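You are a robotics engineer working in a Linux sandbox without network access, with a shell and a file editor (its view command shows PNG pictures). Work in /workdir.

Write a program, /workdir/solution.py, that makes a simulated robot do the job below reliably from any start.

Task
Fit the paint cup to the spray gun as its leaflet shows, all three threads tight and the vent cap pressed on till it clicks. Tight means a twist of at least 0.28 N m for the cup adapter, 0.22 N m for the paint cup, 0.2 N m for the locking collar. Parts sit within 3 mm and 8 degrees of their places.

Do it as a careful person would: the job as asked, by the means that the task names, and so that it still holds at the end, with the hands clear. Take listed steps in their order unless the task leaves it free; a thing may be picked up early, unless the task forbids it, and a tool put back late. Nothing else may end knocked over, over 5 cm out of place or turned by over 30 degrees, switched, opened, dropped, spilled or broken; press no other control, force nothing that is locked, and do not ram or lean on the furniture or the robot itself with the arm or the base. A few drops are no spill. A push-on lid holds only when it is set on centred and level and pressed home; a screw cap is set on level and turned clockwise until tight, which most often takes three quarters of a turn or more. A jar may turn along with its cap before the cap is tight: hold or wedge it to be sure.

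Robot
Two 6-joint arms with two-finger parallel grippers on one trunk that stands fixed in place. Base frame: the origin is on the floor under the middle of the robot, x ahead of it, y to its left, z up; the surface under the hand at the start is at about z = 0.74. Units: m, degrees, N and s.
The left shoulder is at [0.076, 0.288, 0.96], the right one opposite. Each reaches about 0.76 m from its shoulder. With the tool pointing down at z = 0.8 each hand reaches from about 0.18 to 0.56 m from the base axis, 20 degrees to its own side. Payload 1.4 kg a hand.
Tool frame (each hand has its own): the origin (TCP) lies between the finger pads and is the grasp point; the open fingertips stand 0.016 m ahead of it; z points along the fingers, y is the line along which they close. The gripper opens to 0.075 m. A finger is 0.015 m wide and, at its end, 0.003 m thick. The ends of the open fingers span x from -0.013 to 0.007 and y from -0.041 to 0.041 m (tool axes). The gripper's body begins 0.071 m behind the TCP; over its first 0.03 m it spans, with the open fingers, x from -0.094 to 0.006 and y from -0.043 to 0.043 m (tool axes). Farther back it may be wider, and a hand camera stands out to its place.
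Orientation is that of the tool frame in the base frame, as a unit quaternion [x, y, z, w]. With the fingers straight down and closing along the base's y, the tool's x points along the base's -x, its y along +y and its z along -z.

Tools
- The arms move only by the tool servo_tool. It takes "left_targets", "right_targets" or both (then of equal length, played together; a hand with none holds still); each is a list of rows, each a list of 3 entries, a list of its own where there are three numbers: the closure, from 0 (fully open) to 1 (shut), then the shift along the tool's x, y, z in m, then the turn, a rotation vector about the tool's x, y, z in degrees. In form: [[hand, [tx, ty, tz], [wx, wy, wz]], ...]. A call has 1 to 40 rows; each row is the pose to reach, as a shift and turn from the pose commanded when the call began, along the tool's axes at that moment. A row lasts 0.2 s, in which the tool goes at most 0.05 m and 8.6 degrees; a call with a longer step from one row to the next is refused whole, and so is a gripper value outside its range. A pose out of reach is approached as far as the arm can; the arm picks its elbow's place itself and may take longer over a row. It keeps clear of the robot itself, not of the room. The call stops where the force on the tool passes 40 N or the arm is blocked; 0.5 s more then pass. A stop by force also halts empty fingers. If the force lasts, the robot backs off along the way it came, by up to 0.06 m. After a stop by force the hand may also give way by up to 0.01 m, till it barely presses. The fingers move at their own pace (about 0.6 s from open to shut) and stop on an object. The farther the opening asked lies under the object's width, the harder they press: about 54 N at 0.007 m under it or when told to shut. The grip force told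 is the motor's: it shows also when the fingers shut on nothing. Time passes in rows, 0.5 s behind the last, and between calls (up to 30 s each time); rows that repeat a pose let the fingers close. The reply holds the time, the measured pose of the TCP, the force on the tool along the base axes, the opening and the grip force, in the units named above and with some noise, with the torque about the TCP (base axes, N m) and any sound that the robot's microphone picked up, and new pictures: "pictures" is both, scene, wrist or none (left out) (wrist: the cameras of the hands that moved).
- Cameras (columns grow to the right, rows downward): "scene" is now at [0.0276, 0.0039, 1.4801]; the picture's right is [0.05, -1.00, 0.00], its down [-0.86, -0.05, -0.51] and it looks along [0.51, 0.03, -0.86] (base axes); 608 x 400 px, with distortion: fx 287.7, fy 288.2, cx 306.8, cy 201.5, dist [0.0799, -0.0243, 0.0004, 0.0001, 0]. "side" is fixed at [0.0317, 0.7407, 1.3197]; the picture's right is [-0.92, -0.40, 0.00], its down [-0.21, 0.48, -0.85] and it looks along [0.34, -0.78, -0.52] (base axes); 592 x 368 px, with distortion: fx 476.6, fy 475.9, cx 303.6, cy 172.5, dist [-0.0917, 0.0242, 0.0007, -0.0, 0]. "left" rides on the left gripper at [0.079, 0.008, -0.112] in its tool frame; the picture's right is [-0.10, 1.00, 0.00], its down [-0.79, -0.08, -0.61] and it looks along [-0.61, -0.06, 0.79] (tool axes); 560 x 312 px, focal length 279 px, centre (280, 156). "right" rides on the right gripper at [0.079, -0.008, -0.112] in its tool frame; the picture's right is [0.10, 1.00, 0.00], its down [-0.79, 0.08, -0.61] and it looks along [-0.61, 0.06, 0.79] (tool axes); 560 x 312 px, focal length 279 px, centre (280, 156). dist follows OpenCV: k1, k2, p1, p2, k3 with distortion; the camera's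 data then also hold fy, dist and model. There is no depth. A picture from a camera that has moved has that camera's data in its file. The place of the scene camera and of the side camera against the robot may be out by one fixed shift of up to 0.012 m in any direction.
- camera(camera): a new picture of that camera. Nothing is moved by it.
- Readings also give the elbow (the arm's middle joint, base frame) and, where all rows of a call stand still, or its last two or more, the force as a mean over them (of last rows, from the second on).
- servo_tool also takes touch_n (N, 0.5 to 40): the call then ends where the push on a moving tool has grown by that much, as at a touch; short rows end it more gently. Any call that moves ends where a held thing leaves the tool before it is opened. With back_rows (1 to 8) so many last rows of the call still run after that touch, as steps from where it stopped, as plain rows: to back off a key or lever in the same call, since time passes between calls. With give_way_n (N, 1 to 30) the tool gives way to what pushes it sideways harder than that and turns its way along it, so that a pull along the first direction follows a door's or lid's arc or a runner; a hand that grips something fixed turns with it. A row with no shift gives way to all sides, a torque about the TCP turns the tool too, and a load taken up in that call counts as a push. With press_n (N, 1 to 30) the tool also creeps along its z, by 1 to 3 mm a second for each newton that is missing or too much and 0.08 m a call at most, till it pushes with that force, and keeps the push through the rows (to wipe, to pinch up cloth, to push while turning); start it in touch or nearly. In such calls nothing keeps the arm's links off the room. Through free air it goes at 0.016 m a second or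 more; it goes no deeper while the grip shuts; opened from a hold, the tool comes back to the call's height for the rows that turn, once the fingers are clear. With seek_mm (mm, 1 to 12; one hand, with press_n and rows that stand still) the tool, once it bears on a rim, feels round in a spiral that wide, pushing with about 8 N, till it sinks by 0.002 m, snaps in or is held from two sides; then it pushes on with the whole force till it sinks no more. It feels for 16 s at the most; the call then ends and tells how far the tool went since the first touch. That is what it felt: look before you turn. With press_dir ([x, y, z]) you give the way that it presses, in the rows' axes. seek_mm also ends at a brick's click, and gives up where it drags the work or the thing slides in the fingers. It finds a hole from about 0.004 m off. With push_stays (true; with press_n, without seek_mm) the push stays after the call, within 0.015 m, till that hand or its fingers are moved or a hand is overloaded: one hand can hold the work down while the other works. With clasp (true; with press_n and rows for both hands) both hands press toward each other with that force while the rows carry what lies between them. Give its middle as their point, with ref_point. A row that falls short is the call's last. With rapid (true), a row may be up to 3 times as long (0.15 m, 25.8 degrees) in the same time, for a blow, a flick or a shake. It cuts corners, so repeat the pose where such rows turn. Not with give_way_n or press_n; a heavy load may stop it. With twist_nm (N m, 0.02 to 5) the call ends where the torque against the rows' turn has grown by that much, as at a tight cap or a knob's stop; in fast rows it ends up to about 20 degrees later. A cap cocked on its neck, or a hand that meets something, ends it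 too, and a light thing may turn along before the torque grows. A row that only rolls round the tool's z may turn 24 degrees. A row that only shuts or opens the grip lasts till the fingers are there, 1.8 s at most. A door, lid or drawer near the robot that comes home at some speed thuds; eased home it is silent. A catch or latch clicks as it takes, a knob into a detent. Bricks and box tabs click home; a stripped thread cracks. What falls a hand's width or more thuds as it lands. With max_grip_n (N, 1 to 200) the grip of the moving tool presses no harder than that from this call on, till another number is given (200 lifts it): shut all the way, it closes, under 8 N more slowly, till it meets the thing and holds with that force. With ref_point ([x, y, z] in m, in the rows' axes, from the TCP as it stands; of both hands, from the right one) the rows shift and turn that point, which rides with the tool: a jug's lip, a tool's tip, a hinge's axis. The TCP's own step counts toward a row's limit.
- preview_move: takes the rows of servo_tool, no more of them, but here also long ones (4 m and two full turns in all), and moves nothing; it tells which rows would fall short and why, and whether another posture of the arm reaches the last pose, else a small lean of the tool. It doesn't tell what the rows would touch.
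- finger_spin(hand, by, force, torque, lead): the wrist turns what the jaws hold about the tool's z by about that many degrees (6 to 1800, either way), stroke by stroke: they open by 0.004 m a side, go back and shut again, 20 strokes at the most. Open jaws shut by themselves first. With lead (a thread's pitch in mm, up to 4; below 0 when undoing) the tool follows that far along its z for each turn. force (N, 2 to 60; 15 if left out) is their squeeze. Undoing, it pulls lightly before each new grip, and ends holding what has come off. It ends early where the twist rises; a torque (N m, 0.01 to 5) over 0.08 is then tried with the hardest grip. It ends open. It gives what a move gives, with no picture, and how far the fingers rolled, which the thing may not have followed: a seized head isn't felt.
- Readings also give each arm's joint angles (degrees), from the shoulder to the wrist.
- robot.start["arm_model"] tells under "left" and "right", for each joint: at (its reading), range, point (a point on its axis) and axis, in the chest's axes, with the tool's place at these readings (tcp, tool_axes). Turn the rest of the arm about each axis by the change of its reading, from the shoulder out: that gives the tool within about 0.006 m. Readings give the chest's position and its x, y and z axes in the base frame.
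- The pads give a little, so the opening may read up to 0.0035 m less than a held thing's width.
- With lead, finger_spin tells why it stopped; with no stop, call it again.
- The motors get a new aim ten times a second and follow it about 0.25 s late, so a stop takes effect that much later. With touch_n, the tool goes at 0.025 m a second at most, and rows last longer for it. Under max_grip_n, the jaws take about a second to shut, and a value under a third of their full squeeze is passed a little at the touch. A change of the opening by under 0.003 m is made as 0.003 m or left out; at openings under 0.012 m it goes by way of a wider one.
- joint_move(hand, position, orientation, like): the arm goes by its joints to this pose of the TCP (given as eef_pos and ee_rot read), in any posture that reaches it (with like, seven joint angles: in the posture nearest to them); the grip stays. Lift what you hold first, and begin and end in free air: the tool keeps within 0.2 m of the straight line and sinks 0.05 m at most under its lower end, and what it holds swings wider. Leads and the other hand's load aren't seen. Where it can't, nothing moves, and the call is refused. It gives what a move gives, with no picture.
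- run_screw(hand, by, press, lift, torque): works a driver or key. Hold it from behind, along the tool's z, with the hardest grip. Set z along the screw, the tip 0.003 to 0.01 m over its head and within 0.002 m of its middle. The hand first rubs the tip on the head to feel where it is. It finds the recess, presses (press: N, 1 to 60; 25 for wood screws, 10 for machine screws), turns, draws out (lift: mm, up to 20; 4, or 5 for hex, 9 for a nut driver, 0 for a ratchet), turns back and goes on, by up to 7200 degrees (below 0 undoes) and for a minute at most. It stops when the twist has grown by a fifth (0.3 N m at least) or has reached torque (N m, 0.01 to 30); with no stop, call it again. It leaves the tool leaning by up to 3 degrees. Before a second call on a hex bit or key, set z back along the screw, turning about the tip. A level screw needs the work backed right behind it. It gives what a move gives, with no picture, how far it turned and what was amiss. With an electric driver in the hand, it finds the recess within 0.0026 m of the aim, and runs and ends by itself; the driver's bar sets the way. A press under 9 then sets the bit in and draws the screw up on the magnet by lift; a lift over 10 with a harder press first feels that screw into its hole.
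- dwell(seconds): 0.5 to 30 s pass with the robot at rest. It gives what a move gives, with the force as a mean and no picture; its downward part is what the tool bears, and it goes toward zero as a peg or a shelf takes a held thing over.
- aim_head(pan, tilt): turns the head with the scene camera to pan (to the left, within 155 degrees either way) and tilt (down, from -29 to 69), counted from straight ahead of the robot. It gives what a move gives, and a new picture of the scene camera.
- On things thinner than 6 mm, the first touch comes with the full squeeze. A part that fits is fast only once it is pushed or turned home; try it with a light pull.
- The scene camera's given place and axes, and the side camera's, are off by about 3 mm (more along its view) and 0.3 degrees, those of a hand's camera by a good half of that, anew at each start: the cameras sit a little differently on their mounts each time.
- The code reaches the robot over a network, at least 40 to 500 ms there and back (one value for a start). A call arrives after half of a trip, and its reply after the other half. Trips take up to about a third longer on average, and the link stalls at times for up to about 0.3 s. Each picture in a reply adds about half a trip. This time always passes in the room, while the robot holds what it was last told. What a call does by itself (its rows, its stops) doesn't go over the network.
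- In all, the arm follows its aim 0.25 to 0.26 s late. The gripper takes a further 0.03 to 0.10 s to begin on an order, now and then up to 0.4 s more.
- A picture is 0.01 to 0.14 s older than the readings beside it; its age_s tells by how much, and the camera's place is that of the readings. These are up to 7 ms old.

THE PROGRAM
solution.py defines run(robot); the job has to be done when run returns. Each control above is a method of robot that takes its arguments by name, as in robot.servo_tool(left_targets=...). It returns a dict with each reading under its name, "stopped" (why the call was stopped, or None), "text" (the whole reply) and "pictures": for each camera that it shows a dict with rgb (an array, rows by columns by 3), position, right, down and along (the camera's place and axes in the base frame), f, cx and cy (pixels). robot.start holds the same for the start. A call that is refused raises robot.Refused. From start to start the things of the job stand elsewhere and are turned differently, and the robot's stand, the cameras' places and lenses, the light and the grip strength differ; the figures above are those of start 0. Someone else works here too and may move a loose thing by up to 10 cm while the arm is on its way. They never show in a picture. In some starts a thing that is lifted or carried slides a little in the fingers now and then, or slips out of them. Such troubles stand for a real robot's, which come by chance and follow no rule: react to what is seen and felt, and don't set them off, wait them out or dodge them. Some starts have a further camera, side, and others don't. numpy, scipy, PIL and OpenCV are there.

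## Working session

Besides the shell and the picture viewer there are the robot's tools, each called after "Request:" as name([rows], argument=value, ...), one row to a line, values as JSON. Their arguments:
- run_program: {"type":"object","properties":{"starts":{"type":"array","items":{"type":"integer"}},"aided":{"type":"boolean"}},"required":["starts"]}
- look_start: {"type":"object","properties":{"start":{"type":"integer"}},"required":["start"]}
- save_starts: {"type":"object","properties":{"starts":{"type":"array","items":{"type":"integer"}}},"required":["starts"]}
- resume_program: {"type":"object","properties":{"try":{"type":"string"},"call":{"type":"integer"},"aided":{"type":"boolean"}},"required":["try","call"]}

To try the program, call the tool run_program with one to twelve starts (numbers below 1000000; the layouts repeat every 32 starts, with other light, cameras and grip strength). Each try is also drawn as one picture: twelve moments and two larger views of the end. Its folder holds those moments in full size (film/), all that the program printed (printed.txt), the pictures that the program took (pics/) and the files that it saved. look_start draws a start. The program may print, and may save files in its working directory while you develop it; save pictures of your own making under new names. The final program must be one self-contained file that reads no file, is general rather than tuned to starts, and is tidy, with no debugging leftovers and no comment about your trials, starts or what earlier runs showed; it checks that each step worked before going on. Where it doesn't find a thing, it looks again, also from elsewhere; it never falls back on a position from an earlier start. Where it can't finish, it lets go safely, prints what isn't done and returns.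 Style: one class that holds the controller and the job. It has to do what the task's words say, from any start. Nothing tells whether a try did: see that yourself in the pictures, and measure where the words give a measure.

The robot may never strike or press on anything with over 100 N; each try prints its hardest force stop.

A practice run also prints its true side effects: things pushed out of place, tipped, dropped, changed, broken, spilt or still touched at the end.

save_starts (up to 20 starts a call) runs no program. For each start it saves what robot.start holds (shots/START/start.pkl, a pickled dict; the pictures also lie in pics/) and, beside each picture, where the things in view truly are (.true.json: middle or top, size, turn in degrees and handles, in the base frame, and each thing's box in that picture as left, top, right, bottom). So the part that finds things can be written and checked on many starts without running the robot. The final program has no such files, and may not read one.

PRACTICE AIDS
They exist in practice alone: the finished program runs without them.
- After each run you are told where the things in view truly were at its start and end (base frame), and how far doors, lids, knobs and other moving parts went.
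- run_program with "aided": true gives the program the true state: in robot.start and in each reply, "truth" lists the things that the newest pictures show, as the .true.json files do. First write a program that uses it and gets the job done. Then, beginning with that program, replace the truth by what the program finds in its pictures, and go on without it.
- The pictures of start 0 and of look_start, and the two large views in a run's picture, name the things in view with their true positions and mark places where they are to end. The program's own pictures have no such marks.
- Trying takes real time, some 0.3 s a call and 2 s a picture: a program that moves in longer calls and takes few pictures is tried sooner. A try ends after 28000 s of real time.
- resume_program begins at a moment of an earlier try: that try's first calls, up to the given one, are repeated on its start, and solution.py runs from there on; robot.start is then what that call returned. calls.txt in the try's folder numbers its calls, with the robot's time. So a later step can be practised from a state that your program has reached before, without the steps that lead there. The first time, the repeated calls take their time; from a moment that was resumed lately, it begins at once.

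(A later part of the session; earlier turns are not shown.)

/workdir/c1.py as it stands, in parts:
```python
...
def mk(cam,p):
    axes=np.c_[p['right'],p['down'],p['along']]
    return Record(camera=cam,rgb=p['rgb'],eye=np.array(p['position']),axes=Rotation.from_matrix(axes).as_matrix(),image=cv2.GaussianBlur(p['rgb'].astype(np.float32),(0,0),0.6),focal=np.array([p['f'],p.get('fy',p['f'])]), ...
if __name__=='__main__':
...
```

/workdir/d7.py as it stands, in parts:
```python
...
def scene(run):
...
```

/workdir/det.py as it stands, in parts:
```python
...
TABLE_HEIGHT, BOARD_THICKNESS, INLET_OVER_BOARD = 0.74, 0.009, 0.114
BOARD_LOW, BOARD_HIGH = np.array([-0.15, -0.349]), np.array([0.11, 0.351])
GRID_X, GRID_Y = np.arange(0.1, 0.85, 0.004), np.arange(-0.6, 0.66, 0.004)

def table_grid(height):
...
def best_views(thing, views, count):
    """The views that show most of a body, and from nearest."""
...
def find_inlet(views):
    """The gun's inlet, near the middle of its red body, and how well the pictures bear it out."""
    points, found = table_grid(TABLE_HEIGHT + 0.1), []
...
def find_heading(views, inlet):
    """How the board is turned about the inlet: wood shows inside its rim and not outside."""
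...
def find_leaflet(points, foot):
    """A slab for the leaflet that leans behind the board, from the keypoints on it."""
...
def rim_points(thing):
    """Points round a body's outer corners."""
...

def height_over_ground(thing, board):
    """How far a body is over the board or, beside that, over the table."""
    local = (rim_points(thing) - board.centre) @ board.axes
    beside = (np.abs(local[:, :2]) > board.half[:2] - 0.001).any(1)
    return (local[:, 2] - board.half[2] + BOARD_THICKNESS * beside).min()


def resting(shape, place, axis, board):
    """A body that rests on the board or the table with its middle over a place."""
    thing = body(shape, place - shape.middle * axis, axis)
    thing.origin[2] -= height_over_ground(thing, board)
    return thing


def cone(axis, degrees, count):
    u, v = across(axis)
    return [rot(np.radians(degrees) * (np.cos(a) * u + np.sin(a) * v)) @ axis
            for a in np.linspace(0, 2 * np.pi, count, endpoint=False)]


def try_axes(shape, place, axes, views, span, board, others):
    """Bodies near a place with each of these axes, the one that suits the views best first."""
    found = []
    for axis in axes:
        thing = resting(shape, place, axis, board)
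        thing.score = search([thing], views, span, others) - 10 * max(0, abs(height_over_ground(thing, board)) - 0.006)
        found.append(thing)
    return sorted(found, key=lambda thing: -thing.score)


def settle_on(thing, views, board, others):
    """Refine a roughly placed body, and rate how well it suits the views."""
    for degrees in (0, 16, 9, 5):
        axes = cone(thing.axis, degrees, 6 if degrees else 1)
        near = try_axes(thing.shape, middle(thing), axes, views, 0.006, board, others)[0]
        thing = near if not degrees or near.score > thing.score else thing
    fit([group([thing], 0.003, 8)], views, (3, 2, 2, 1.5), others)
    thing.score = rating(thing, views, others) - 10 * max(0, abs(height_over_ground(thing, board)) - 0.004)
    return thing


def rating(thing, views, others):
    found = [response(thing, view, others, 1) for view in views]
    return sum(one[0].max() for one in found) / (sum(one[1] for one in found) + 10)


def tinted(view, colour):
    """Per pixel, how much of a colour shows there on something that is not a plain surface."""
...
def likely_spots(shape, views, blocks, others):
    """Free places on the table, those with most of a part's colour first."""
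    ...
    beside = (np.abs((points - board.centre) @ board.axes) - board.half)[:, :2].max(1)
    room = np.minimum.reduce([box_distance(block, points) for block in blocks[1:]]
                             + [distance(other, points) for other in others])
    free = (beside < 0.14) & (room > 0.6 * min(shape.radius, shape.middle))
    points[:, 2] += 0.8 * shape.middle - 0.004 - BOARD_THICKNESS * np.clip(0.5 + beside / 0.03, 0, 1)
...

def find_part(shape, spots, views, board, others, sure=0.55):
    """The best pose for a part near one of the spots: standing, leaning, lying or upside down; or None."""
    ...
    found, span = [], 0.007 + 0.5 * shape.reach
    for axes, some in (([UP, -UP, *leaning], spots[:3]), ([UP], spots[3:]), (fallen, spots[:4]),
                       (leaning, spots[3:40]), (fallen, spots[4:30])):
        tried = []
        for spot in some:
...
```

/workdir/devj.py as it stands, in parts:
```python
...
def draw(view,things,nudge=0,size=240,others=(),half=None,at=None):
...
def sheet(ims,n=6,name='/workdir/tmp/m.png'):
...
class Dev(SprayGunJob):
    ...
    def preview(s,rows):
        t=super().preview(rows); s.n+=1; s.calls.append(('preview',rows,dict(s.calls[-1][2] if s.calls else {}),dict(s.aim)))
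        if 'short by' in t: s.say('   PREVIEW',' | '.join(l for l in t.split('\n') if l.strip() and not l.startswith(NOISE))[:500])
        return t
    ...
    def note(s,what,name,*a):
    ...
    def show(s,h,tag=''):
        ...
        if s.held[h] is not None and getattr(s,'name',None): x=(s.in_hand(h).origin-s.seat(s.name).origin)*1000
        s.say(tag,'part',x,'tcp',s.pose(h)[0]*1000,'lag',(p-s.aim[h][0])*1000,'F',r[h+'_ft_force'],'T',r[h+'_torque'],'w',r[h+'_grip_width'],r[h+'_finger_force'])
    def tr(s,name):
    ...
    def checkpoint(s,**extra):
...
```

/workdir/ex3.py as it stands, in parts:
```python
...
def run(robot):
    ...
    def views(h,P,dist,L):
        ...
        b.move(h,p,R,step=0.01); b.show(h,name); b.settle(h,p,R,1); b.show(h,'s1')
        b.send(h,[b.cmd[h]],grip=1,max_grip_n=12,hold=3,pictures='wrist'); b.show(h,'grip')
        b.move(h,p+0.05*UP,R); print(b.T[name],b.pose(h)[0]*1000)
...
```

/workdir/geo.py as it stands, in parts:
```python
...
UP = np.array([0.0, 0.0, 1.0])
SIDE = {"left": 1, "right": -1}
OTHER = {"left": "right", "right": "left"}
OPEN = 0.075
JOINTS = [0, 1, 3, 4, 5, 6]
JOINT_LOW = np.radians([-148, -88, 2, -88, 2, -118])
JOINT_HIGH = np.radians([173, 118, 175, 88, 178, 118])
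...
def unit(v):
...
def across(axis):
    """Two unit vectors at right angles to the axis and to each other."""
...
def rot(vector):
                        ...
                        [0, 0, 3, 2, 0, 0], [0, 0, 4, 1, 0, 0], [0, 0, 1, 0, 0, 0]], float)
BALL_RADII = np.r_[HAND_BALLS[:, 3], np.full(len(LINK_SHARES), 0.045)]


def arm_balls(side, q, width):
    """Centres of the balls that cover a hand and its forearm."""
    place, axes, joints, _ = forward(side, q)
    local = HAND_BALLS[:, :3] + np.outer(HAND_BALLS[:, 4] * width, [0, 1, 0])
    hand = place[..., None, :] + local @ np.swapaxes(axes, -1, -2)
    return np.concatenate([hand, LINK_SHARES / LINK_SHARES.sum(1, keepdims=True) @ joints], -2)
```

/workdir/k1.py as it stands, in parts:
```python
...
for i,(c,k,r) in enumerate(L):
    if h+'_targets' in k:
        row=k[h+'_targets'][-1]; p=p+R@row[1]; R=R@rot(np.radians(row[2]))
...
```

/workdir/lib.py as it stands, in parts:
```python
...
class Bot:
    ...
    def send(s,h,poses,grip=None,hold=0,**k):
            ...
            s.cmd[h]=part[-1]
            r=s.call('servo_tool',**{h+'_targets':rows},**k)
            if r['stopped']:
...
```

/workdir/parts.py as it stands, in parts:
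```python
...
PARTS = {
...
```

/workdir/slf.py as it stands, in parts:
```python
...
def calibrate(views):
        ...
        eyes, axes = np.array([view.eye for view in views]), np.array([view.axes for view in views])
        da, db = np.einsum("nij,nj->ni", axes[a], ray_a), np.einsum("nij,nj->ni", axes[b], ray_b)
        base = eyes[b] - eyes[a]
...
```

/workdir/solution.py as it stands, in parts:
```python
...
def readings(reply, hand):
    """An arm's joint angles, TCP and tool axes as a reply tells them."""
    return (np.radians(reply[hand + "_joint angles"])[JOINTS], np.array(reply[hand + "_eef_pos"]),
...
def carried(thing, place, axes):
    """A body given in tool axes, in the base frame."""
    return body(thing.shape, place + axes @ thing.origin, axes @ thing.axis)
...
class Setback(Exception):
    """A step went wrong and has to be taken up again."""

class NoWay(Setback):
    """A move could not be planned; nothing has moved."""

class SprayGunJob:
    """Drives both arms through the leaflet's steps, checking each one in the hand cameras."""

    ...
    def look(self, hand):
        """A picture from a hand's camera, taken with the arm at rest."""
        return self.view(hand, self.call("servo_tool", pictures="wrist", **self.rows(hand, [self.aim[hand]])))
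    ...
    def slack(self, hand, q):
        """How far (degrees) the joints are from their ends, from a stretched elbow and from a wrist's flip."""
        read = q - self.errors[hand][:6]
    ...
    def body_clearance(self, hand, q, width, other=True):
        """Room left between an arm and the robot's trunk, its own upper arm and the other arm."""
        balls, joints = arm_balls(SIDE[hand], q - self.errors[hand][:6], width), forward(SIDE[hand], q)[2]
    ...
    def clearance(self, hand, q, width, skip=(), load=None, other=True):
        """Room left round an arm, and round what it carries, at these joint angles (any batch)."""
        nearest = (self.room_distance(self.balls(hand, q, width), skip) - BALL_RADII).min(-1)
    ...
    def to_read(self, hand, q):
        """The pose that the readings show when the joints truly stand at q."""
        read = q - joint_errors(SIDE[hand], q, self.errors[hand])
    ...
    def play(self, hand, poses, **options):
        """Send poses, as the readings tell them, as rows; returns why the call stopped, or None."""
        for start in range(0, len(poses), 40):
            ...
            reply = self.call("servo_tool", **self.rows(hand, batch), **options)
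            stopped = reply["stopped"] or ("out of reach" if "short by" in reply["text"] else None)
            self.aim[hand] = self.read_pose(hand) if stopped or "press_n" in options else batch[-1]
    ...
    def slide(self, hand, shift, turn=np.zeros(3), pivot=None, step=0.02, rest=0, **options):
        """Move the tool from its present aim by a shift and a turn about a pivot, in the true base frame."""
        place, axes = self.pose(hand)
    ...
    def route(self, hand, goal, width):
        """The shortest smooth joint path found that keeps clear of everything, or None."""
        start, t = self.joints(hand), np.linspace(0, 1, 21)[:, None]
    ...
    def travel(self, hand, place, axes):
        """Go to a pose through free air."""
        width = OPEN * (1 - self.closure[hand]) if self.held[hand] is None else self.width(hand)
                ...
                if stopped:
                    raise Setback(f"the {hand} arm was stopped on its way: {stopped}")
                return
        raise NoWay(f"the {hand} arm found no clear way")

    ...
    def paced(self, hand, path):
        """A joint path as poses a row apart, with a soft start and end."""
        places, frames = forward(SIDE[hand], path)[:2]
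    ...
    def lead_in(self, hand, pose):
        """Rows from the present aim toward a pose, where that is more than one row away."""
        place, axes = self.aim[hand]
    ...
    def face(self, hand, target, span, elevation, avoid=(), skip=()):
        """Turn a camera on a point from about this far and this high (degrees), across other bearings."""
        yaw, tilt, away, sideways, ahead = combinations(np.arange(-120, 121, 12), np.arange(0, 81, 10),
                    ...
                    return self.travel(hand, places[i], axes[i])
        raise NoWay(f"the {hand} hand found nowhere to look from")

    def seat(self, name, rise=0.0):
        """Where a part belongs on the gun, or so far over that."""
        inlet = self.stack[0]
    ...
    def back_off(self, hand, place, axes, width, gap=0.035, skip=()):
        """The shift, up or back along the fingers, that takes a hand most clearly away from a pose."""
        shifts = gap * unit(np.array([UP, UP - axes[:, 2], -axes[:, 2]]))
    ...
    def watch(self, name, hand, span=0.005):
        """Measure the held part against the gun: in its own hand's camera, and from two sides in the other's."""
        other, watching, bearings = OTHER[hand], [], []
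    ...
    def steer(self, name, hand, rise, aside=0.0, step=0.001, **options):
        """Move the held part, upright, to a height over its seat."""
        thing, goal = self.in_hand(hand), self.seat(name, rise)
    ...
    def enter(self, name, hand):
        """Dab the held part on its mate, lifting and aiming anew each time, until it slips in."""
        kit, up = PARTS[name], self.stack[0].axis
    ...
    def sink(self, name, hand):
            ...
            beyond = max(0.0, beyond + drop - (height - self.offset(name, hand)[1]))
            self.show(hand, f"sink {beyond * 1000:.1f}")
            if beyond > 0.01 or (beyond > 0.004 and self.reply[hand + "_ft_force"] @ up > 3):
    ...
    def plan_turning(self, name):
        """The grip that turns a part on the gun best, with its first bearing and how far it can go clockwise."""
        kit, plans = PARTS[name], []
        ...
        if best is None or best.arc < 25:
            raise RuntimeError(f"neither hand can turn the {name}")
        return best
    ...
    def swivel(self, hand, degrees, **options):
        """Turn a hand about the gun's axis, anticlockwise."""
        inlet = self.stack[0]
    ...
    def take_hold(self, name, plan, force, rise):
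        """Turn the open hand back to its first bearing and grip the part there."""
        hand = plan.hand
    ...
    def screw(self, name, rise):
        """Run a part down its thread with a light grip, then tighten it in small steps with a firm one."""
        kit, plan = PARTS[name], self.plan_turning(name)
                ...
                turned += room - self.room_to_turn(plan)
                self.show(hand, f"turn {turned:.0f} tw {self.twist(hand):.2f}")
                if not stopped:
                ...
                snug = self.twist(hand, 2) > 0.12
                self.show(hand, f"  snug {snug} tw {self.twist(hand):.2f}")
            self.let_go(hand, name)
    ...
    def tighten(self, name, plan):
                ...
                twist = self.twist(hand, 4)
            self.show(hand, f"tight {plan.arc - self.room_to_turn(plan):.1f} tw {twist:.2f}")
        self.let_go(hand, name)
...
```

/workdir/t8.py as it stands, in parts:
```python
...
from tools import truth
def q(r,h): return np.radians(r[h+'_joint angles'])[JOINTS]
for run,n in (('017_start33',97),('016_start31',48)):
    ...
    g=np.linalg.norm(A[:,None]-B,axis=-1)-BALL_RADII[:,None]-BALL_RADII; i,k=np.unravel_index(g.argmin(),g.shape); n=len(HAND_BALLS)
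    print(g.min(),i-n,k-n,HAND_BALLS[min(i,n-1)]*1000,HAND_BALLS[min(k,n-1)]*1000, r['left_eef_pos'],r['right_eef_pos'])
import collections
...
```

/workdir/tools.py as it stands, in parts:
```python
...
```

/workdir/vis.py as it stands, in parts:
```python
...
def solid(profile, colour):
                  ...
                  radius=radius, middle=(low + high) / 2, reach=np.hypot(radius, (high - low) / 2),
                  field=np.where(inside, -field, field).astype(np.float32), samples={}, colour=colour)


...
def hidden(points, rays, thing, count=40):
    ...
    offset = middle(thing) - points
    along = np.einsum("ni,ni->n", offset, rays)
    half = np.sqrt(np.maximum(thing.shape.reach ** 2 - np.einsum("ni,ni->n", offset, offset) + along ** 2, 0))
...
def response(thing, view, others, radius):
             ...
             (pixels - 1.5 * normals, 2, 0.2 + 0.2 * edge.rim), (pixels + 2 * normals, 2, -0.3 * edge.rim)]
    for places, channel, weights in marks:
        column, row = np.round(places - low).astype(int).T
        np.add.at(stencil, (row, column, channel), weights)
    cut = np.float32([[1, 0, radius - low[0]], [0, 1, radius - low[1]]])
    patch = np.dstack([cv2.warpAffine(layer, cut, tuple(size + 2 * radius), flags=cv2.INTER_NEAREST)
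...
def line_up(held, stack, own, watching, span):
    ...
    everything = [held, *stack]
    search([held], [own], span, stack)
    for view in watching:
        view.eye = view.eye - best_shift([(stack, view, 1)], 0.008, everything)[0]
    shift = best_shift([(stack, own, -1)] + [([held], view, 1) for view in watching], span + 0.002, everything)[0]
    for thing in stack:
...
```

```bash
cd /workdir && cat > d13.py <<'E'
from d7 import *
ims=[]
for run in ('020_start102','020_start103','020_start104','020_start110','021_start154'):
    vs,inlet,blocks,ref,T,e=scene(run); k='paint cup'; sh=PARTS[k].shape; others=[t for n,t in ref.items() if n!=k]
    F=find_part(sh,likely_spots(sh,vs,blocks,others),vs,blocks[0],others)
    b=max([t for t in F if np.linalg.norm(middle(t)-middle(ref[k]))>0.025],key=lambda t:t.score); near=best_views(b,vs,5)
    print(run,'%.2f'%b.score,len(near),b.axis*100,(middle(b)-inlet.origin)*1000,[ '%d/%d'%response(b,v,others,1)[1:] for v in near])
    row=[draw(v,[b],half=b.shape.reach*1.7,size=200) for v in near]; ims+=row+[row[0]*0]*(5-len(row))
sheet(ims,5)
E
OMP_NUM_THREADS=1 python3 d13.py
```

```text
020_start102 0.50 5 [-99.9  -0.5  -3.3] [-170.9   44.5  -97.9] ['116/116', '172/173', '173/173', '113/113', '66/95']
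020_start103 0.50 5 [-100.    -0.9   -1.8] [-169.6  -56.5  -97.5] ['173/173', '128/128', '168/173', '170/173', '74/93']
020_start104 0.47 5 [-100.    -1.5   -2.6] [-172.    57.8  -97.5] ['163/173', '159/173', '173/173', '113/113', '89/95']
020_start110 0.43 2 [-99.3  -1.7 -11.6] [-170.6  353.2  -94.8] ['78/78', '60/73']
021_start154 0.41 5 [-99.9  -0.4  -4.3] [-170.7 -108.3  -97.6] ['141/173', '173/173', '118/118', '110/113', '95/95']
```

View /workdir/tmp/m.png

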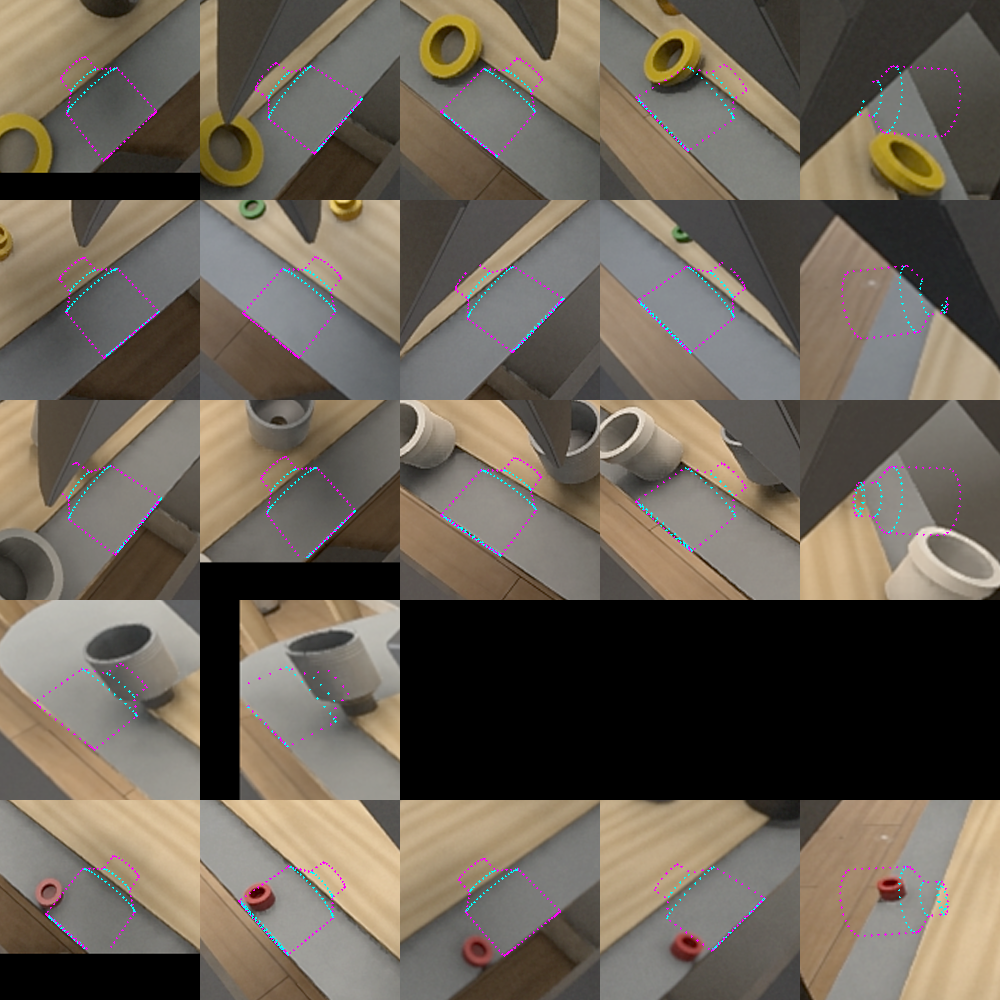

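```bash
cd /workdir && python3 - <<'E'
s=open('vis.py').read()
s=s.replace('''    for places, channel, weights in marks:
        column, row = np.round(places - low).astype(int).T
        np.add.at(stencil, (row, column, channel), weights)
''','''    even = 1 / (np.exp(8 * (normals @ normals.T - 1)).sum(1) + 0.03 * len(pixels))
    for places, channel, weights in marks:
        column, row = np.round(places - low).astype(int).T
        np.add.at(stencil, (row, column, channel), weights * even / even.mean())
''')
open('vis.py','w').write(s)
s=open('det.py').read()
s=s.replace('''    thing.score = rating(thing, views, others) - 10 * max(0, abs(height_over_ground(thing, board)) - 0.004)
''','''    overlap = max((-distance(other, rim_points(thing)).min() for other in others), default=0)
    thing.score = (rating(thing, views, others) - 10 * max(0, abs(height_over_ground(thing, board)) - 0.004)
                   - 100 * max(0, overlap - 0.0015))
''')
s=s.replace('''    return sum(one[0].max() for one in found) / (sum(one[1] for one in found) + 10)
''','''    return sum(one[0].max() for one in found) / (sum(0.85 * one[1] + 0.15 * one[2] for one in found) + 10)
''')
s=s.replace('''    for axes, some in (([UP, -UP, *leaning], spots[:3]), ([UP], spots[3:]), (fallen, spots[:4]),
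                       (leaning, spots[3:40]), (fallen, spots[4:30])):
''','''    for axes, some in (([UP, *leaning, *fallen], spots[:1]), ([UP], spots[1:]), (leaning, spots[1:40]),
                       (fallen, spots[1:8]), (fallen, spots[8:30])):
''')
s=s.replace('''    room = np.minimum.reduce([box_distance(block, points) for block in blocks[1:]]
                             + [distance(other, points) for other in others])
''','''    room = np.minimum.reduce([box_distance(block, points) for block in blocks[1:]] + [
        np.linalg.norm((points - middle(other))[:, :2], axis=1) - 0.8 * other.shape.radius for other in others])
''')
open('det.py','w').write(s)
E
export OMP_NUM_THREADS=1; python3 d12.py 0 > tmp/a0 2>&1 & python3 d12.py 1 > tmp/a1 2>&1; wait; sort tmp/a0 tmp/a1
```

```text
100 col 0.84 | lid 0.79 | str 0.89 | rin 0.78 | cap 0.85 | ada 0.73 | fil 0.77 | lin 0.63 | cup 0.63 14s
101 col 0.70 | lid 0.72 | str 0.81 | rin 0.81 | cap 0.74 | ada 0.73 | fil 0.57 | lin 0.56 | cup 0.49 27s 40s
102 col 0.70 | lid 0.61 | str 0.85 | rin 0.85 | cap 0.81 | ada 0.71 | fil 0.60 | lin 0.71 | cup 0.37/0.37 !!88mm 31s 45s
103 col 0.78 | lid 0.67 | str 0.95 | rin 0.77 | cap 0.96 | ada 0.65 | fil 0.49 10s | lin 0.60 | cup 0.52/0.32 28s 50s
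104 col 0.71 | lid 0.75 | str 0.80 | rin 0.76 | cap 0.85 | ada 0.71 | fil 0.72 | lin 0.71 | cup 0.55/0.30 28s 41s
105 col 0.84 | lid 0.75 | str 0.77 | rin 0.74 | cap 0.82 | ada 0.73 | fil 0.44/0.41 10s | lin 0.73 | cup 0.66 27s
106 col 0.72 | lid 0.71 | str 0.85 | rin 0.86 | cap 0.80 | ada 0.75 | fil 0.73 | lin 0.71 | cup 0.61 14s
107 col 0.83 | lid 0.64 | str 0.88 | rin 0.85 | cap 0.81 | ada 0.77 | fil 0.72 | lin 0.51 20s | cup 0.70 33s
108 col 0.83 | lid 0.76 | str 0.92 | rin 0.85 | cap 0.79 | ada 0.54 !t32/21 11s | fil 0.74 | lin 0.31/0.31 !!254mm !t32/0 20s | cup 0.59 43s
109 col 0.70 | lid 0.75 !!9mm !t158/23 | str 0.83 | rin 0.71 !t6/0 | cap 0.78 | ada 0.61 | fil 0.64 | lin 0.68 | cup 0.67 20s
110 col 0.80 | lid 0.75 | str 0.89 | rin 0.58 !t47/37 | cap 0.76 | ada 0.65 | fil 0.61 | lin 0.79 | cup 0.50/0.34 24s 34s
111 col 0.80 | lid 0.75 | str 0.89 | rin 0.63 | cap 0.31/0.31 !!191mm !t19/0 | ada 0.75 | fil 0.53/0.53 13s | lin 0.63 | cup 0.59 32s
128 col 0.78 | lid 0.55 | str 0.79 | rin 0.84 | cap 0.58 !t40/31 | ada 0.62 | fil 0.72 | lin 0.74 | cup 0.58 17s
130 col 0.70 | lid 0.76 | str 0.85 | rin 0.77 | cap 0.73 | ada 0.77 | fil 0.71 | lin 0.63 | cup 0.45 25s 35s
131 col 0.69 | lid 0.64 | str 0.72 | rin 0.70 | cap 0.81 | ada 0.62 | fil 0.56 | lin 0.66 | cup 0.49 28s 42s
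146 col 0.75 | lid 0.72 | str 0.90 | rin 0.83 | cap 0.18 !!165mm !t36/0 | ada 0.56 | fil 0.65 | lin 0.75 | cup 0.72 23s
149 col 0.82 | lid 0.75 | str 0.14 !!172mm !t54/0 | rin 0.85 | cap 0.60 | ada 0.74 | fil 0.67 | lin 0.76 | cup 0.67 22s
151 col 0.64 | lid 0.65 | str 0.86 | rin 0.64 | cap 0.84 !!7mm | ada 0.70 | fil 0.62 | lin 0.57 | cup 0.59 10s 24s
154 col 0.70 | lid 0.78 | str 0.82 | rin 0.76 | cap 0.86 | ada 0.63 | fil 0.76 | lin 0.68 | cup 0.32 !!6mm 30s 42s
155 col 0.68 | lid 0.74 | str 0.94 | rin 0.83 | cap 0.79 | ada 0.63 | fil 0.71 | lin 0.60 | cup 0.51 30s 45s
156 col 0.77 | lid 0.71 | str 0.64 | rin 0.84 | cap 0.77 | ada 0.76 | fil 0.72 | lin 0.71 | cup 0.43 28s 42s
157 col 0.74 | lid 0.35 | str 0.82 | rin 0.66 | cap 0.66 | ada 0.65 | fil 0.71 | lin 0.62 | cup 0.45 27s 45s
```

```bash
cd /workdir && cp job.py old/job_b.py && cp det.py old/det_b.py && cp parts.py old/parts_b.py && cp devj.py old/devj_b.py && python3 - <<'E'
s=open('geo.py').read()
s=s.replace('''def arm_balls(side, q, width):
    """Centres of the balls that cover a hand and its forearm."""
    place, axes, joints, _ = forward(side, q)
    local = HAND_BALLS[:, :3] + np.outer(HAND_BALLS[:, 4] * width, [0, 1, 0])
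    hand = place[..., None, :] + local @ np.swapaxes(axes, -1, -2)
''','''def hand_balls(width):
    return HAND_BALLS[:, :3] + np.multiply.outer(width, np.outer(HAND_BALLS[:, 4], [0, 1, 0]))


def arm_balls(side, q, width):
    """Centres of the balls that cover a hand and its forearm."""
    place, axes, joints, _ = forward(side, q)
    hand = place[..., None, :] + hand_balls(width) @ np.swapaxes(axes, -1, -2)
''')
s=s.replace('''BALL_RADII = np.r_[HAND_BALLS[:, 3], np.full(len(LINK_SHARES), 0.045)]
''','''BALL_RADII = np.r_[HAND_BALLS[:, 3], np.full(len(LINK_SHARES), 0.045)]
FINGERTIPS = np.r_[HAND_BALLS[:, 2] > 0, np.zeros(len(LINK_SHARES), bool)]
''')
open('geo.py','w').write(s)

s=open('vis.py').read()
s=s.replace('''                  field=np.where(inside, -field, field).astype(np.float32), samples={}, colour=colour)
''','''                  field=np.where(inside, -field, field).astype(np.float32), samples={}, colour=colour,
                  two_way=np.allclose(*(sorted(map(tuple, np.c_[corners[:, 0], z].round(5)))
                                        for z in (corners[:, 1], low + high - corners[:, 1]))))
''')
s=s.replace('''    search([held], [own], span, stack)
    for view in watching:''','''    for view in watching:''')
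s=s.replace("watching], span + 0.002, everything)[0]","watching], span, everything)[0]")
open('vis.py','w').write(s)

s=open('det.py').read()
i=s.index('def height_over_ground')
j=s.index('def tinted')
s=s[:i]+'''def height_over_ground(thing, board):
    """How far a body is over the board or, beside that, over the table."""
    local = (rim_points(thing) - board.centre) @ board.axes
    beside = (np.abs(local[:, :2]) > board.half[:2] - 0.001).any(1)
    return (local[:, 2] - board.half[2] + BOARD_THICKNESS * beside).min()


def posed(shape, place, axis, board=None):
    """A body with its middle at a place; with a board, let down onto that or onto the table."""
    thing = body(shape, place - shape.middle * axis, axis)
    if board:
        thing.origin[2] -= height_over_ground(thing, board)
    return thing


def afloat(thing, board, tolerance):
    return 10 * max(0, abs(height_over_ground(thing, board)) - tolerance) if board else 0


def cone(axis, degrees, count):
    u, v = across(axis)
    return [rot(np.radians(degrees) * (np.cos(a) * u + np.sin(a) * v)) @ axis
            for a in np.linspace(0, 2 * np.pi, count, endpoint=False)]


def tilted(shape, *tilts):
    """Axes all round at these tilts, the closer together the bigger the part."""
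    return [axis for tilt in tilts if tilt <= 90 or not shape.two_way
            for axis in cone(UP, tilt, 1 + int((8 + shape.reach / 0.0025) * np.sin(np.radians(tilt))))]


def try_axes(shape, place, axes, views, span, board, others):
    """Bodies near a place with each of these axes, the one that suits the views best first."""
    found = [posed(shape, place, axis, board) for axis in axes]
    for thing in found:
        thing.score = search([thing], views, span, others) - afloat(thing, board, 0.006)
    return sorted(found, key=lambda thing: -thing.score)


def rating(thing, views, others):
    found = [response(thing, view, others, 1) for view in views]
    return sum(one[0].max() for one in found) / (sum(0.85 * one[1] + 0.15 * one[2] for one in found) + 10)


def settle_on(thing, views, board, others):
    """Refine a roughly placed body, and rate how well it suits the views."""
    for degrees in (0, 16, 9, 5):
        axes = cone(thing.axis, degrees, 6 if degrees else 1)
        near = try_axes(thing.shape, middle(thing), axes, views, 0.006, board, others)[0]
        thing = near if not degrees or near.score > thing.score else thing
    fit([group([thing], 0.003, 8)], views, (3, 2, 2, 1.5), others)
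    overlap = max((-distance(other, rim_points(thing)).min() for other in others), default=0)
    thing.score = (rating(thing, views, others) - afloat(thing, board, 0.004) - 100 * max(0, overlap - 0.002)
                   + 0.015 * (thing.axis[2] - 1))
    return thing


'''+s[j:s.index('def find_part')]+'''def find_part(shape, spots, views, board, others):
    """The best pose for a part near one of the spots: standing, leaning, lying or upside down; or None."""
    found, fallen = [], tilted(shape, 62, 90, 180)
    for axes, some in ((tilted(shape, 0, 18, 34, 120, 150) + fallen, spots[:1]), ([UP], spots[1:]),
                       (cone(UP, 24, 5), spots[1:40]), (fallen, spots[1:8]), (fallen, spots[8:30])):
        tried = []
        for spot in some:
            near = best_views(posed(shape, spot, UP), views, 3)
            ranked = try_axes(shape, spot, axes if len(near) > 1 else [], near, 0.007 + 0.5 * shape.reach, board, others)
            for low, high in ((0.7, 2), (-0.7, 0.7), (-2, -0.7)):
                tried += [thing for thing in ranked if low < thing.axis[2] <= high][:2]
        for thing in sorted(tried, key=lambda thing: -thing.score)[:5]:
            near = best_views(thing, views, 5)
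            found += [settle_on(thing, near, board, others)] if len(near) > 1 else []
        if any(thing.score > SURE for thing in found):
            break
    return max(found, key=lambda thing: thing.score, default=None)
'''
s=s.replace('''GRID_X, GRID_Y =''','''SURE, LIKELY, POSSIBLE = 0.55, 0.38, 0.2
GRID_X, GRID_Y =''')
open('det.py','w').write(s)
E
cat > parts.py <<'E'
from vis import *

# ---------------------------------------------------------------- the kit, in the leaflet's order
# Colours are ranges of hue (degrees), saturation and brightness.
ANY = (-999, 999)
RED, ORANGE = ((-15, 17), (0.4, 9), ANY), ((16, 33), (0.52, 9), ANY)
BRASS, YELLOW = ((27, 50), (0.6, 9), ANY), ((39, 62), (0.54, 9), ANY)
GREEN, BLUE = ((68, 150), (0.25, 9), ANY), ((205, 245), (0.3, 9), ANY)
WHITE, GREY, BLACK = (ANY, (-9, 0.24), (0.45, 9)), (ANY, (-9, 0.2), (0.12, 0.78)), (ANY, (-9, 0.4), (-9, 0.36))
WOOD, STEEL = ((22, 48), (0.22, 0.62), (0.2, 9)), (ANY, (-9, 0.25), ANY)
PINCH = np.array([-0.001, 0.0, 0.010])
FINGER_CORNERS = np.array([[0.006, 0, 0.016], [-0.007, 0, 0.016], [0.007, 0, 0], [-0.02, 0, -0.003]])


def ways_to_pinch(shape, bands, lowest):
    """Grips on a part: the radius pinched, the fingers' angle to its axis, the level on that axis between
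    the pads, how long the line of contact is, and whether the fingertips stay high enough to seat the part."""
    rows = []
    for number, (radius, low, high) in enumerate(bands):
        band, shut, opened = np.arange(low, high + 1e-6, 0.0005), *hand_balls(2 * radius + np.array([0.002, 0.012]))
        for pitch in range(-180, 180, 5):
            up = pointing(0, pitch)[2]
            least = lowest + ((PINCH - FINGER_CORNERS) @ up).max()
            for level in least + np.arange(-25, 15) * max(0.0015, (high - low) / 9):
                x, _, z = (PINCH + (band - level)[:, None] * up).T
                contact = 0.0005 * ((x > -0.008) & (x < 0.006) & (z > -0.012) & (z < 0.0155)).sum()
                thing = body(shape, PINCH - level * up, up)
                if contact >= 0.004 and all((distance(thing, balls) - HAND_BALLS[:, 3]).min() > room
                                            for balls, room in ((shut, 0), (opened, 0.003))):
                    rows.append((radius, pitch, level, contact, number == 0 and level >= least and abs(pitch) <= 90))
    return np.rec.fromrecords(rows, names="radius, pitch, level, contact, seats")


def part(colour, profile, seat, entry, bands, lowest, proud=0, twist=0.0, turns=0, clicks=False):
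    """Lengths in mm. The part's foot is `seat` over the inlet's boss when home, `entry` where it meets its mate,
    and `proud` of its seat before it is screwed or pressed. Bands to pinch are radius, from and to; these and
    the `lowest` the fingertips may go count from the foot."""
    shape = solid(profile, colour)
    return Record(shape=shape, seat=seat / 1000, entry=(entry - seat) / 1000, proud=proud / 1000, twist=twist,
                  turns=turns, clicks=clicks, grips=ways_to_pinch(shape, np.array(bands) / 1000, lowest / 1000))


BOSS = solid([(0, -11), (10.8, -11), (10.8, 0), (0, 0)], RED)
SPIGOT = solid([(3.4, 0), (6, 0), (6, 14.6), (4.8, 16), (3.4, 16)], STEEL)
PARTS = {
    "sealing ring": part(GREEN, [(6.1, 0), (10.9, 0), (10.9, 8), (6.1, 8)],
                         seat=0, entry=16, bands=[(10.9, 0, 8)], lowest=1.2),
    "cup adapter": part(BRASS, [(6.3, 0), (13.4, 0), (13.4, 14), (9.3, 14), (9.3, 26), (6.3, 26)],
                        seat=8, entry=16, bands=[(13.4, 0, 14)], lowest=2, proud=3, twist=0.28, turns=3),
    "plug filter": part(ORANGE, [(0, 0), (4.9, 0), (6, 1.1), (6, 3.8), (6, 10), (6, 14), (6, 20.2), (6, 22.9),
                                 (4.9, 24), (0, 24)],
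                        seat=22, entry=34, bands=[(6, 1, 23)], lowest=13),
    "paint cup": part(GREY, [(9.4, 0), (13.1, 0), (13.1, 12.3), (25.7, 22.3), (25.7, 62), (22.9, 62), (22.9, 22.6),
                             (9.4, 20)],
                      seat=22, entry=34, bands=[(25.7, 23, 62)], lowest=26, proud=4, twist=0.22, turns=2),
    "cup liner": part(WHITE, [(0, 0), (20.7, 0), (22.7, 2), (22.7, 36), (26, 36), (26, 45), (20.1, 45), (20.1, 3),
                              (0, 3)],
                      seat=48, entry=84, bands=[(26, 36, 45)], lowest=35),
    "paint strainer": part(YELLOW, [(16.7, 0), (19.8, 0), (19.8, 8.8), (25.9, 8.8), (25.9, 17), (16.7, 17)],
                           seat=84.2, entry=93, bands=[(25.9, 8.8, 17)], lowest=8),
    "cup lid": part(BLUE, [(0, 0), (16.3, 0), (16.3, 6), (25.9, 6), (25.9, 9.8), (10.7, 9.8), (10.7, 20.5),
                           (5.5, 20.5), (5.5, 27.7), (4.6, 29), (0, 29)],
                    seat=95.2, entry=101.2, bands=[(10.7, 9.8, 20.5), (25.9, 6, 10)], lowest=11.5),
    "locking collar": part(BLACK, [(26.5, 0), (29.1, 0), (29.1, 37), (17.7, 37), (17.7, 32.5), (26.5, 32.5)],
                           seat=72.5, entry=105, bands=[(29.1, 0, 37)], lowest=4, proud=6, twist=0.2, turns=2),
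    "vent cap": part(RED, [(5.8, 0), (9.9, 0), (9.9, 11.8), (8, 14), (0, 14), (0, 11), (5.8, 11)],
                     seat=115.7, entry=124.2, bands=[(9.9, 0, 12)], lowest=2, proud=3, clicks=True),
}
E
OMP_NUM_THREADS=1 python3 - <<'E'
import time; t=time.time()
from parts import *
print(time.time()-t)
for k,p in PARTS.items(): g=p.grips; print(k,len(g),g.seats.sum(),p.shape.two_way,g.pitch[g.seats].min(),g.pitch[g.seats].max(),len(set(g.pitch)))
E
```

```text
1.0974044799804688
sealing ring 986 54 True -60 90 72
cup adapter 1230 166 False -75 90 72
plug filter 1020 84 True -70 90 72
paint cup 836 281 False -90 90 72
cup liner 1039 127 False -70 90 72
paint strainer 990 99 False -65 90 72
cup lid 874 69 False -60 90 72
locking collar 864 258 False -90 90 72
vent cap 1183 126 False -70 90 72
```

```bash
cd /workdir && cat > job.py <<'E'
from det import *

# ---------------------------------------------------------------- the job
CAMERA_PLACE = np.array([0.079, 0.0, -0.112])
PUSHING_TIP = np.array([0.004, 0.0, 0.016])
SLIM = 0.8
CARRY_GRIP, SPIN_GRIP, FIRM_GRIP, FULL_GRIP = 25, 14, 35, 200
PICK_PLAY, RELEASE_PLAY = 0.02, 0.012
STIFFNESS = np.array([80.0, 80, 80, 10, 10, 10])
BEARINGS = np.arange(0, 360, 10.0)
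SURVEY = [(0.30, 0.38, 0.90, -10, 0, 0), (0.40, 0.33, 0.92, -60, 15, 15), (0.40, 0.22, 0.96, 5, 25, -15),
          (0.40, 0.10, 0.97, -45, 25, -10), (0.33, 0.0, 0.97, 20, 20, 0), (0.24, 0.08, 0.95, -10, 0, 20),
          (0.24, 0.2, 0.89, -50, 5, -15), (0.29, 0.25, 0.87, 15, -5, 10)]
PLAINEST_FIRST = ["locking collar", "cup lid", "paint strainer", "sealing ring", "vent cap", "cup adapter",
                  "plug filter", "cup liner", "paint cup"]


def readings(reply, hand):
    """An arm's joint angles, TCP and tool axes as a reply tells them."""
    return (np.radians(reply[hand + "_joint angles"])[JOINTS], np.array(reply[hand + "_eef_pos"]),
            Rotation.from_quat(reply[hand + "_ee_rot"]).as_matrix())


def carried(thing, place, axes):
    """A body given in tool axes, in the base frame."""
    return body(thing.shape, place + axes @ thing.origin, axes @ thing.axis)


def in_tool(thing, place, axes):
    return body(thing.shape, (thing.origin - place) @ axes, thing.axis @ axes)


def poses_round(thing, bearing, pitch, level):
    """Tool poses that pinch a body at a level, from bearings round its axis."""
    axes = np.column_stack([*across(thing.axis), thing.axis]) @ pointing(bearing, pitch)
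    return thing.origin + np.multiply.outer(level, thing.axis) - axes @ PINCH, axes


def shortfall(value, enough):
    return np.maximum(1 - value / enough, 0)


class Setback(Exception):
    """A step went wrong and has to be taken up again."""


class NoWay(Setback):
    """A move could not be planned; nothing has moved."""


class SprayGunJob:
    """Drives both arms through the leaflet's steps, checking each one in the hand cameras."""

    def __init__(self, robot):
        self.robot, self.reply = robot, robot.start
        self.errors = {hand: np.zeros(len(ERROR_SPREAD)) for hand in SIDE}
        self.aim = {hand: self.read_pose(hand) for hand in SIDE}
        self.closure = dict.fromkeys(SIDE, 0.0)
        self.held = dict.fromkeys(SIDE)
        self.loose, self.stack, self.blocks = {}, [], []
        self.table, self.board, self.clicked = TABLE_HEIGHT, None, False
        self.random = np.random.default_rng(0)

    # ------------------------------------------------------------ readings and pictures

    def call(self, control, **arguments):
        self.reply = getattr(self.robot, control)(**arguments)
        self.clicked |= "click" in self.reply["text"]
        return self.reply

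    def read_pose(self, hand):
        return readings(self.reply, hand)[1:]

    def width(self, hand):
        return self.reply[hand + "_grip_width"]

    def pose(self, hand, reply=None):
        q, place, axes = readings(reply or self.reply, hand)
        return corrected(SIDE[hand], q, self.errors[hand], place, axes)

    def joints(self, hand):
        return self.solve(hand, *self.pose(hand))

    def in_hand(self, hand):
        return carried(self.held[hand].thing, *self.pose(hand))

    def look(self, hand):
        """A picture from a hand's camera, taken with the arm at rest."""
        return self.view(hand, self.call("servo_tool", pictures="wrist", **self.rows(hand, [self.aim[hand]])))

    def view(self, hand, reply):
        picture = reply["pictures"][hand]
        axes = Rotation.from_matrix(np.c_[picture["right"], picture["down"], picture["along"]]).as_matrix()
        view = Record(camera=hand, q=readings(reply, hand)[0], read_eye=np.array(picture["position"]), read_axes=axes,
                      focal=picture["f"], centre=np.array([picture["cx"], picture["cy"]]) - 0.5, slack=0.0007,
                      rgb=picture["rgb"], image=cv2.GaussianBlur(picture["rgb"].astype(np.float32), (0, 0), 0.6),
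                      hands=[(*self.pose(one, reply), reply[one + "_grip_width"]) for one in SIDE],
                      blocks=self.blocks, maps={})
        place_camera(view, self.errors[hand])
        return view

    # ------------------------------------------------------------ where the arms can be

    def solve(self, hand, place, axes):
        return inverse(SIDE[hand], place - arm_shift(SIDE[hand], self.errors[hand]), axes)

    def slack(self, hand, q):
        """How far (degrees) the joints are from their ends, from a stretched elbow and from a wrist's flip."""
        read = q - self.errors[hand][:6]
        ends = np.degrees(np.minimum(read - JOINT_LOW, JOINT_HIGH - read)) - [0, 0, 0, 1.5, 20, 0]
        return np.minimum(ends.min(-1), np.degrees(q[..., 2]) - 24)

    def obstacles(self, but=None):
        return [thing for name, thing in self.loose.items() if name != but] + self.stack

    def room_distance(self, points, things):
        """Distance of points from the table, the fixed things and these bodies."""
        shape, points = points.shape[:-1], points.reshape(-1, 3)
        nearest = points[:, 2] - self.table
        for block in self.blocks:
            nearest = np.minimum(nearest, box_distance(block, points))
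        for thing in things:
            offset = points - middle(thing)
            near = np.einsum("ni,ni->n", offset, offset) < (thing.shape.reach + 0.08) ** 2
            nearest[near] = np.minimum(nearest[near], distance(thing, points[near]))
        return nearest.reshape(shape)

    def balls(self, hand, q, width):
        return arm_balls(SIDE[hand], q, width) + arm_shift(SIDE[hand], self.errors[hand])

    def body_clearance(self, hand, q, width, other=True):
        """Room left between an arm and the robot's trunk, its own upper arm and the other arm."""
        balls, joints = arm_balls(SIDE[hand], q - self.errors[hand][:6], width), forward(SIDE[hand], q)[2]
        trunk = np.linalg.norm(np.maximum(balls[..., ::2] - [0.16, 0.89], 0), axis=-1)
        shoulder, elbow = joints[..., None, 1, :], joints[..., None, 2, :]
        own = np.minimum(segment_distance(arm_base(SIDE[hand]) - 0.1 * UP, arm_base(SIDE[hand]), balls) - 0.065,
                         segment_distance(shoulder, elbow, balls) - 0.05)
        own[..., len(HAND_BALLS):] = 1
        nearest = (np.minimum(trunk, own) - BALL_RADII).min(-1)
        if other:
            far = arm_balls(SIDE[OTHER[hand]], readings(self.reply, OTHER[hand])[0], self.width(OTHER[hand]))
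            some = np.r_[0:len(HAND_BALLS) - 8:4, len(HAND_BALLS) - 8:len(BALL_RADII)]
            gaps = np.linalg.norm(balls[..., some, None, :] - far[some], axis=-1) - BALL_RADII[some]
            nearest = np.minimum(nearest, (gaps.min(-1) - BALL_RADII[some]).min(-1) - 0.05)
        return nearest

    def clearance(self, hand, q, width):
        """Room left round an arm, and round what it carries, at these joint angles (any batch)."""
        nearest = (self.room_distance(self.balls(hand, q, width), self.obstacles()) - BALL_RADII).min(-1)
        if self.held[hand]:
            place, axes = forward(SIDE[hand], q)[:2]
            place = place + arm_shift(SIDE[hand], self.errors[hand])
            points = place[..., None, :] + rim_points(self.held[hand].thing) @ np.swapaxes(axes, -1, -2)
            nearest = np.minimum(nearest, self.room_distance(points, self.obstacles()).min(-1))
        return np.minimum(nearest, self.body_clearance(hand, q, width) + 0.01)

    # ------------------------------------------------------------ moving

    def to_read(self, hand, q):
        """The pose that the readings show when the joints truly stand at q."""
        read = q - joint_errors(SIDE[hand], q, self.errors[hand])
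        return forward(SIDE[hand], q - joint_errors(SIDE[hand], read, self.errors[hand]))[:2]

    def rows(self, hand, poses):
        (place, axes), turn, rows = self.aim[hand], np.zeros(3), []
        for p, a in poses:
            short = log(axes.T @ a)
            turn = min(short, short - 2 * np.pi * unit(short), key=lambda way: np.linalg.norm(way - turn))
            rows.append([self.closure[hand], ((p - place) @ axes).tolist(), np.degrees(turn).tolist()])
        return {hand + "_targets": rows}

    def play(self, hand, poses, **options):
        """Send poses, as the readings tell them, as rows; returns why the call stopped, or None."""
        for start in range(0, len(poses), 40):
            batch = poses[start:start + 40]
            reply = self.call("servo_tool", **self.rows(hand, batch), **options)
            stopped = reply["stopped"] or ("out of reach" if "short by" in reply["text"] else None)
            self.aim[hand] = self.read_pose(hand) if stopped else batch[-1]
            self.check_holds()
            if stopped:
                return stopped
        return None

    def check_holds(self):
        for hand, held in self.held.items():
            if held and self.width(hand) < 2 * held.radius - 0.006:
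                self.loose[held.name] = posed(held.thing.shape, self.pose(hand)[0], UP, self.board)
                self.held[hand] = None
                raise Setback(f"the {held.name} slipped out of the fingers")

    def slide(self, hand, shift, turn=np.zeros(3), pivot=None, step=0.02, rest=0, **options):
        """Move the tool from its present aim by a shift and a turn about a pivot, in the true base frame."""
        place, axes = self.pose(hand)
        pivot = place if pivot is None else pivot
        sweep = np.linalg.norm(shift) + np.linalg.norm(np.cross(turn, place - pivot))
        count = int(max(1, np.ceil(sweep / step), np.ceil(np.degrees(np.linalg.norm(turn)) / 8)))
        turns = rot(np.outer(np.arange(count + 1) / count, turn))
        places = pivot + np.outer(np.arange(count + 1) / count, shift) + turns @ (place - pivot)
        (p0, a0), *reads = [self.to_read(hand, q) for q in self.solve(hand, places, turns @ axes)]
        aim_place, aim_axes = self.aim[hand]
        poses = [(aim_place + p - p0, a @ a0.T @ aim_axes) for p, a in reads]
        return self.play(hand, poses + poses[-1:] * rest, **options)

    def slide_to(self, hand, place, axes, **options):
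        here, now = self.pose(hand)
        return self.slide(hand, place - here, log(axes @ now.T), **options)

    def settle(self, hand, place, axes, within=0.001):
        for _ in range(3):
            here, now = self.pose(hand)
            if np.linalg.norm(place - here) < within and np.linalg.norm(log(axes @ now.T)) < 0.02:
                return
            self.slide_to(hand, place, axes, rest=1)

    def approach(self, hand, place, axes):
        """Cover the last stretch to a pose, slowly at the end."""
        self.slide_to(hand, place + 0.15 * (self.pose(hand)[0] - place), axes, step=0.012, rest=1)
        self.settle(hand, place, axes)

    def route(self, hand, goal, width):
        """The shortest smooth joint path found that keeps clear of everything, or None."""
        start, t = self.joints(hand), np.linspace(0, 1, 21)[:, None]
        ends = self.clearance(hand, np.array([start, goal]), width)
        line, lift = start + t * (goal - start), np.radians([0, -25, 0, 0, 0, 0])
        for spread in (0, 0.3, 0.6, 1.0, 1.0, 1.5, 1.5, 2.0, 2.0):
            bends = spread * (lift * self.random.random((40 if spread else 1, 2, 1, 1)) + self.random.normal(
                0, np.radians([20, 15, 25, 20, 12, 12]), (40 if spread else 1, 2, 1, 6)))
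            paths = line + 3 * t * (1 - t) * ((1 - t) * bends[:, 0] + t * bends[:, 1])
            paths = paths[self.slack(hand, paths).min(1) > min(2, self.slack(hand, line[::20]).min() - 0.1)]
            lengths = np.linalg.norm(np.diff(paths, axis=1) * [3, 3, 2, 1, 1, 0.7], axis=2).sum(1)
            for path in paths[np.argsort(lengths)]:
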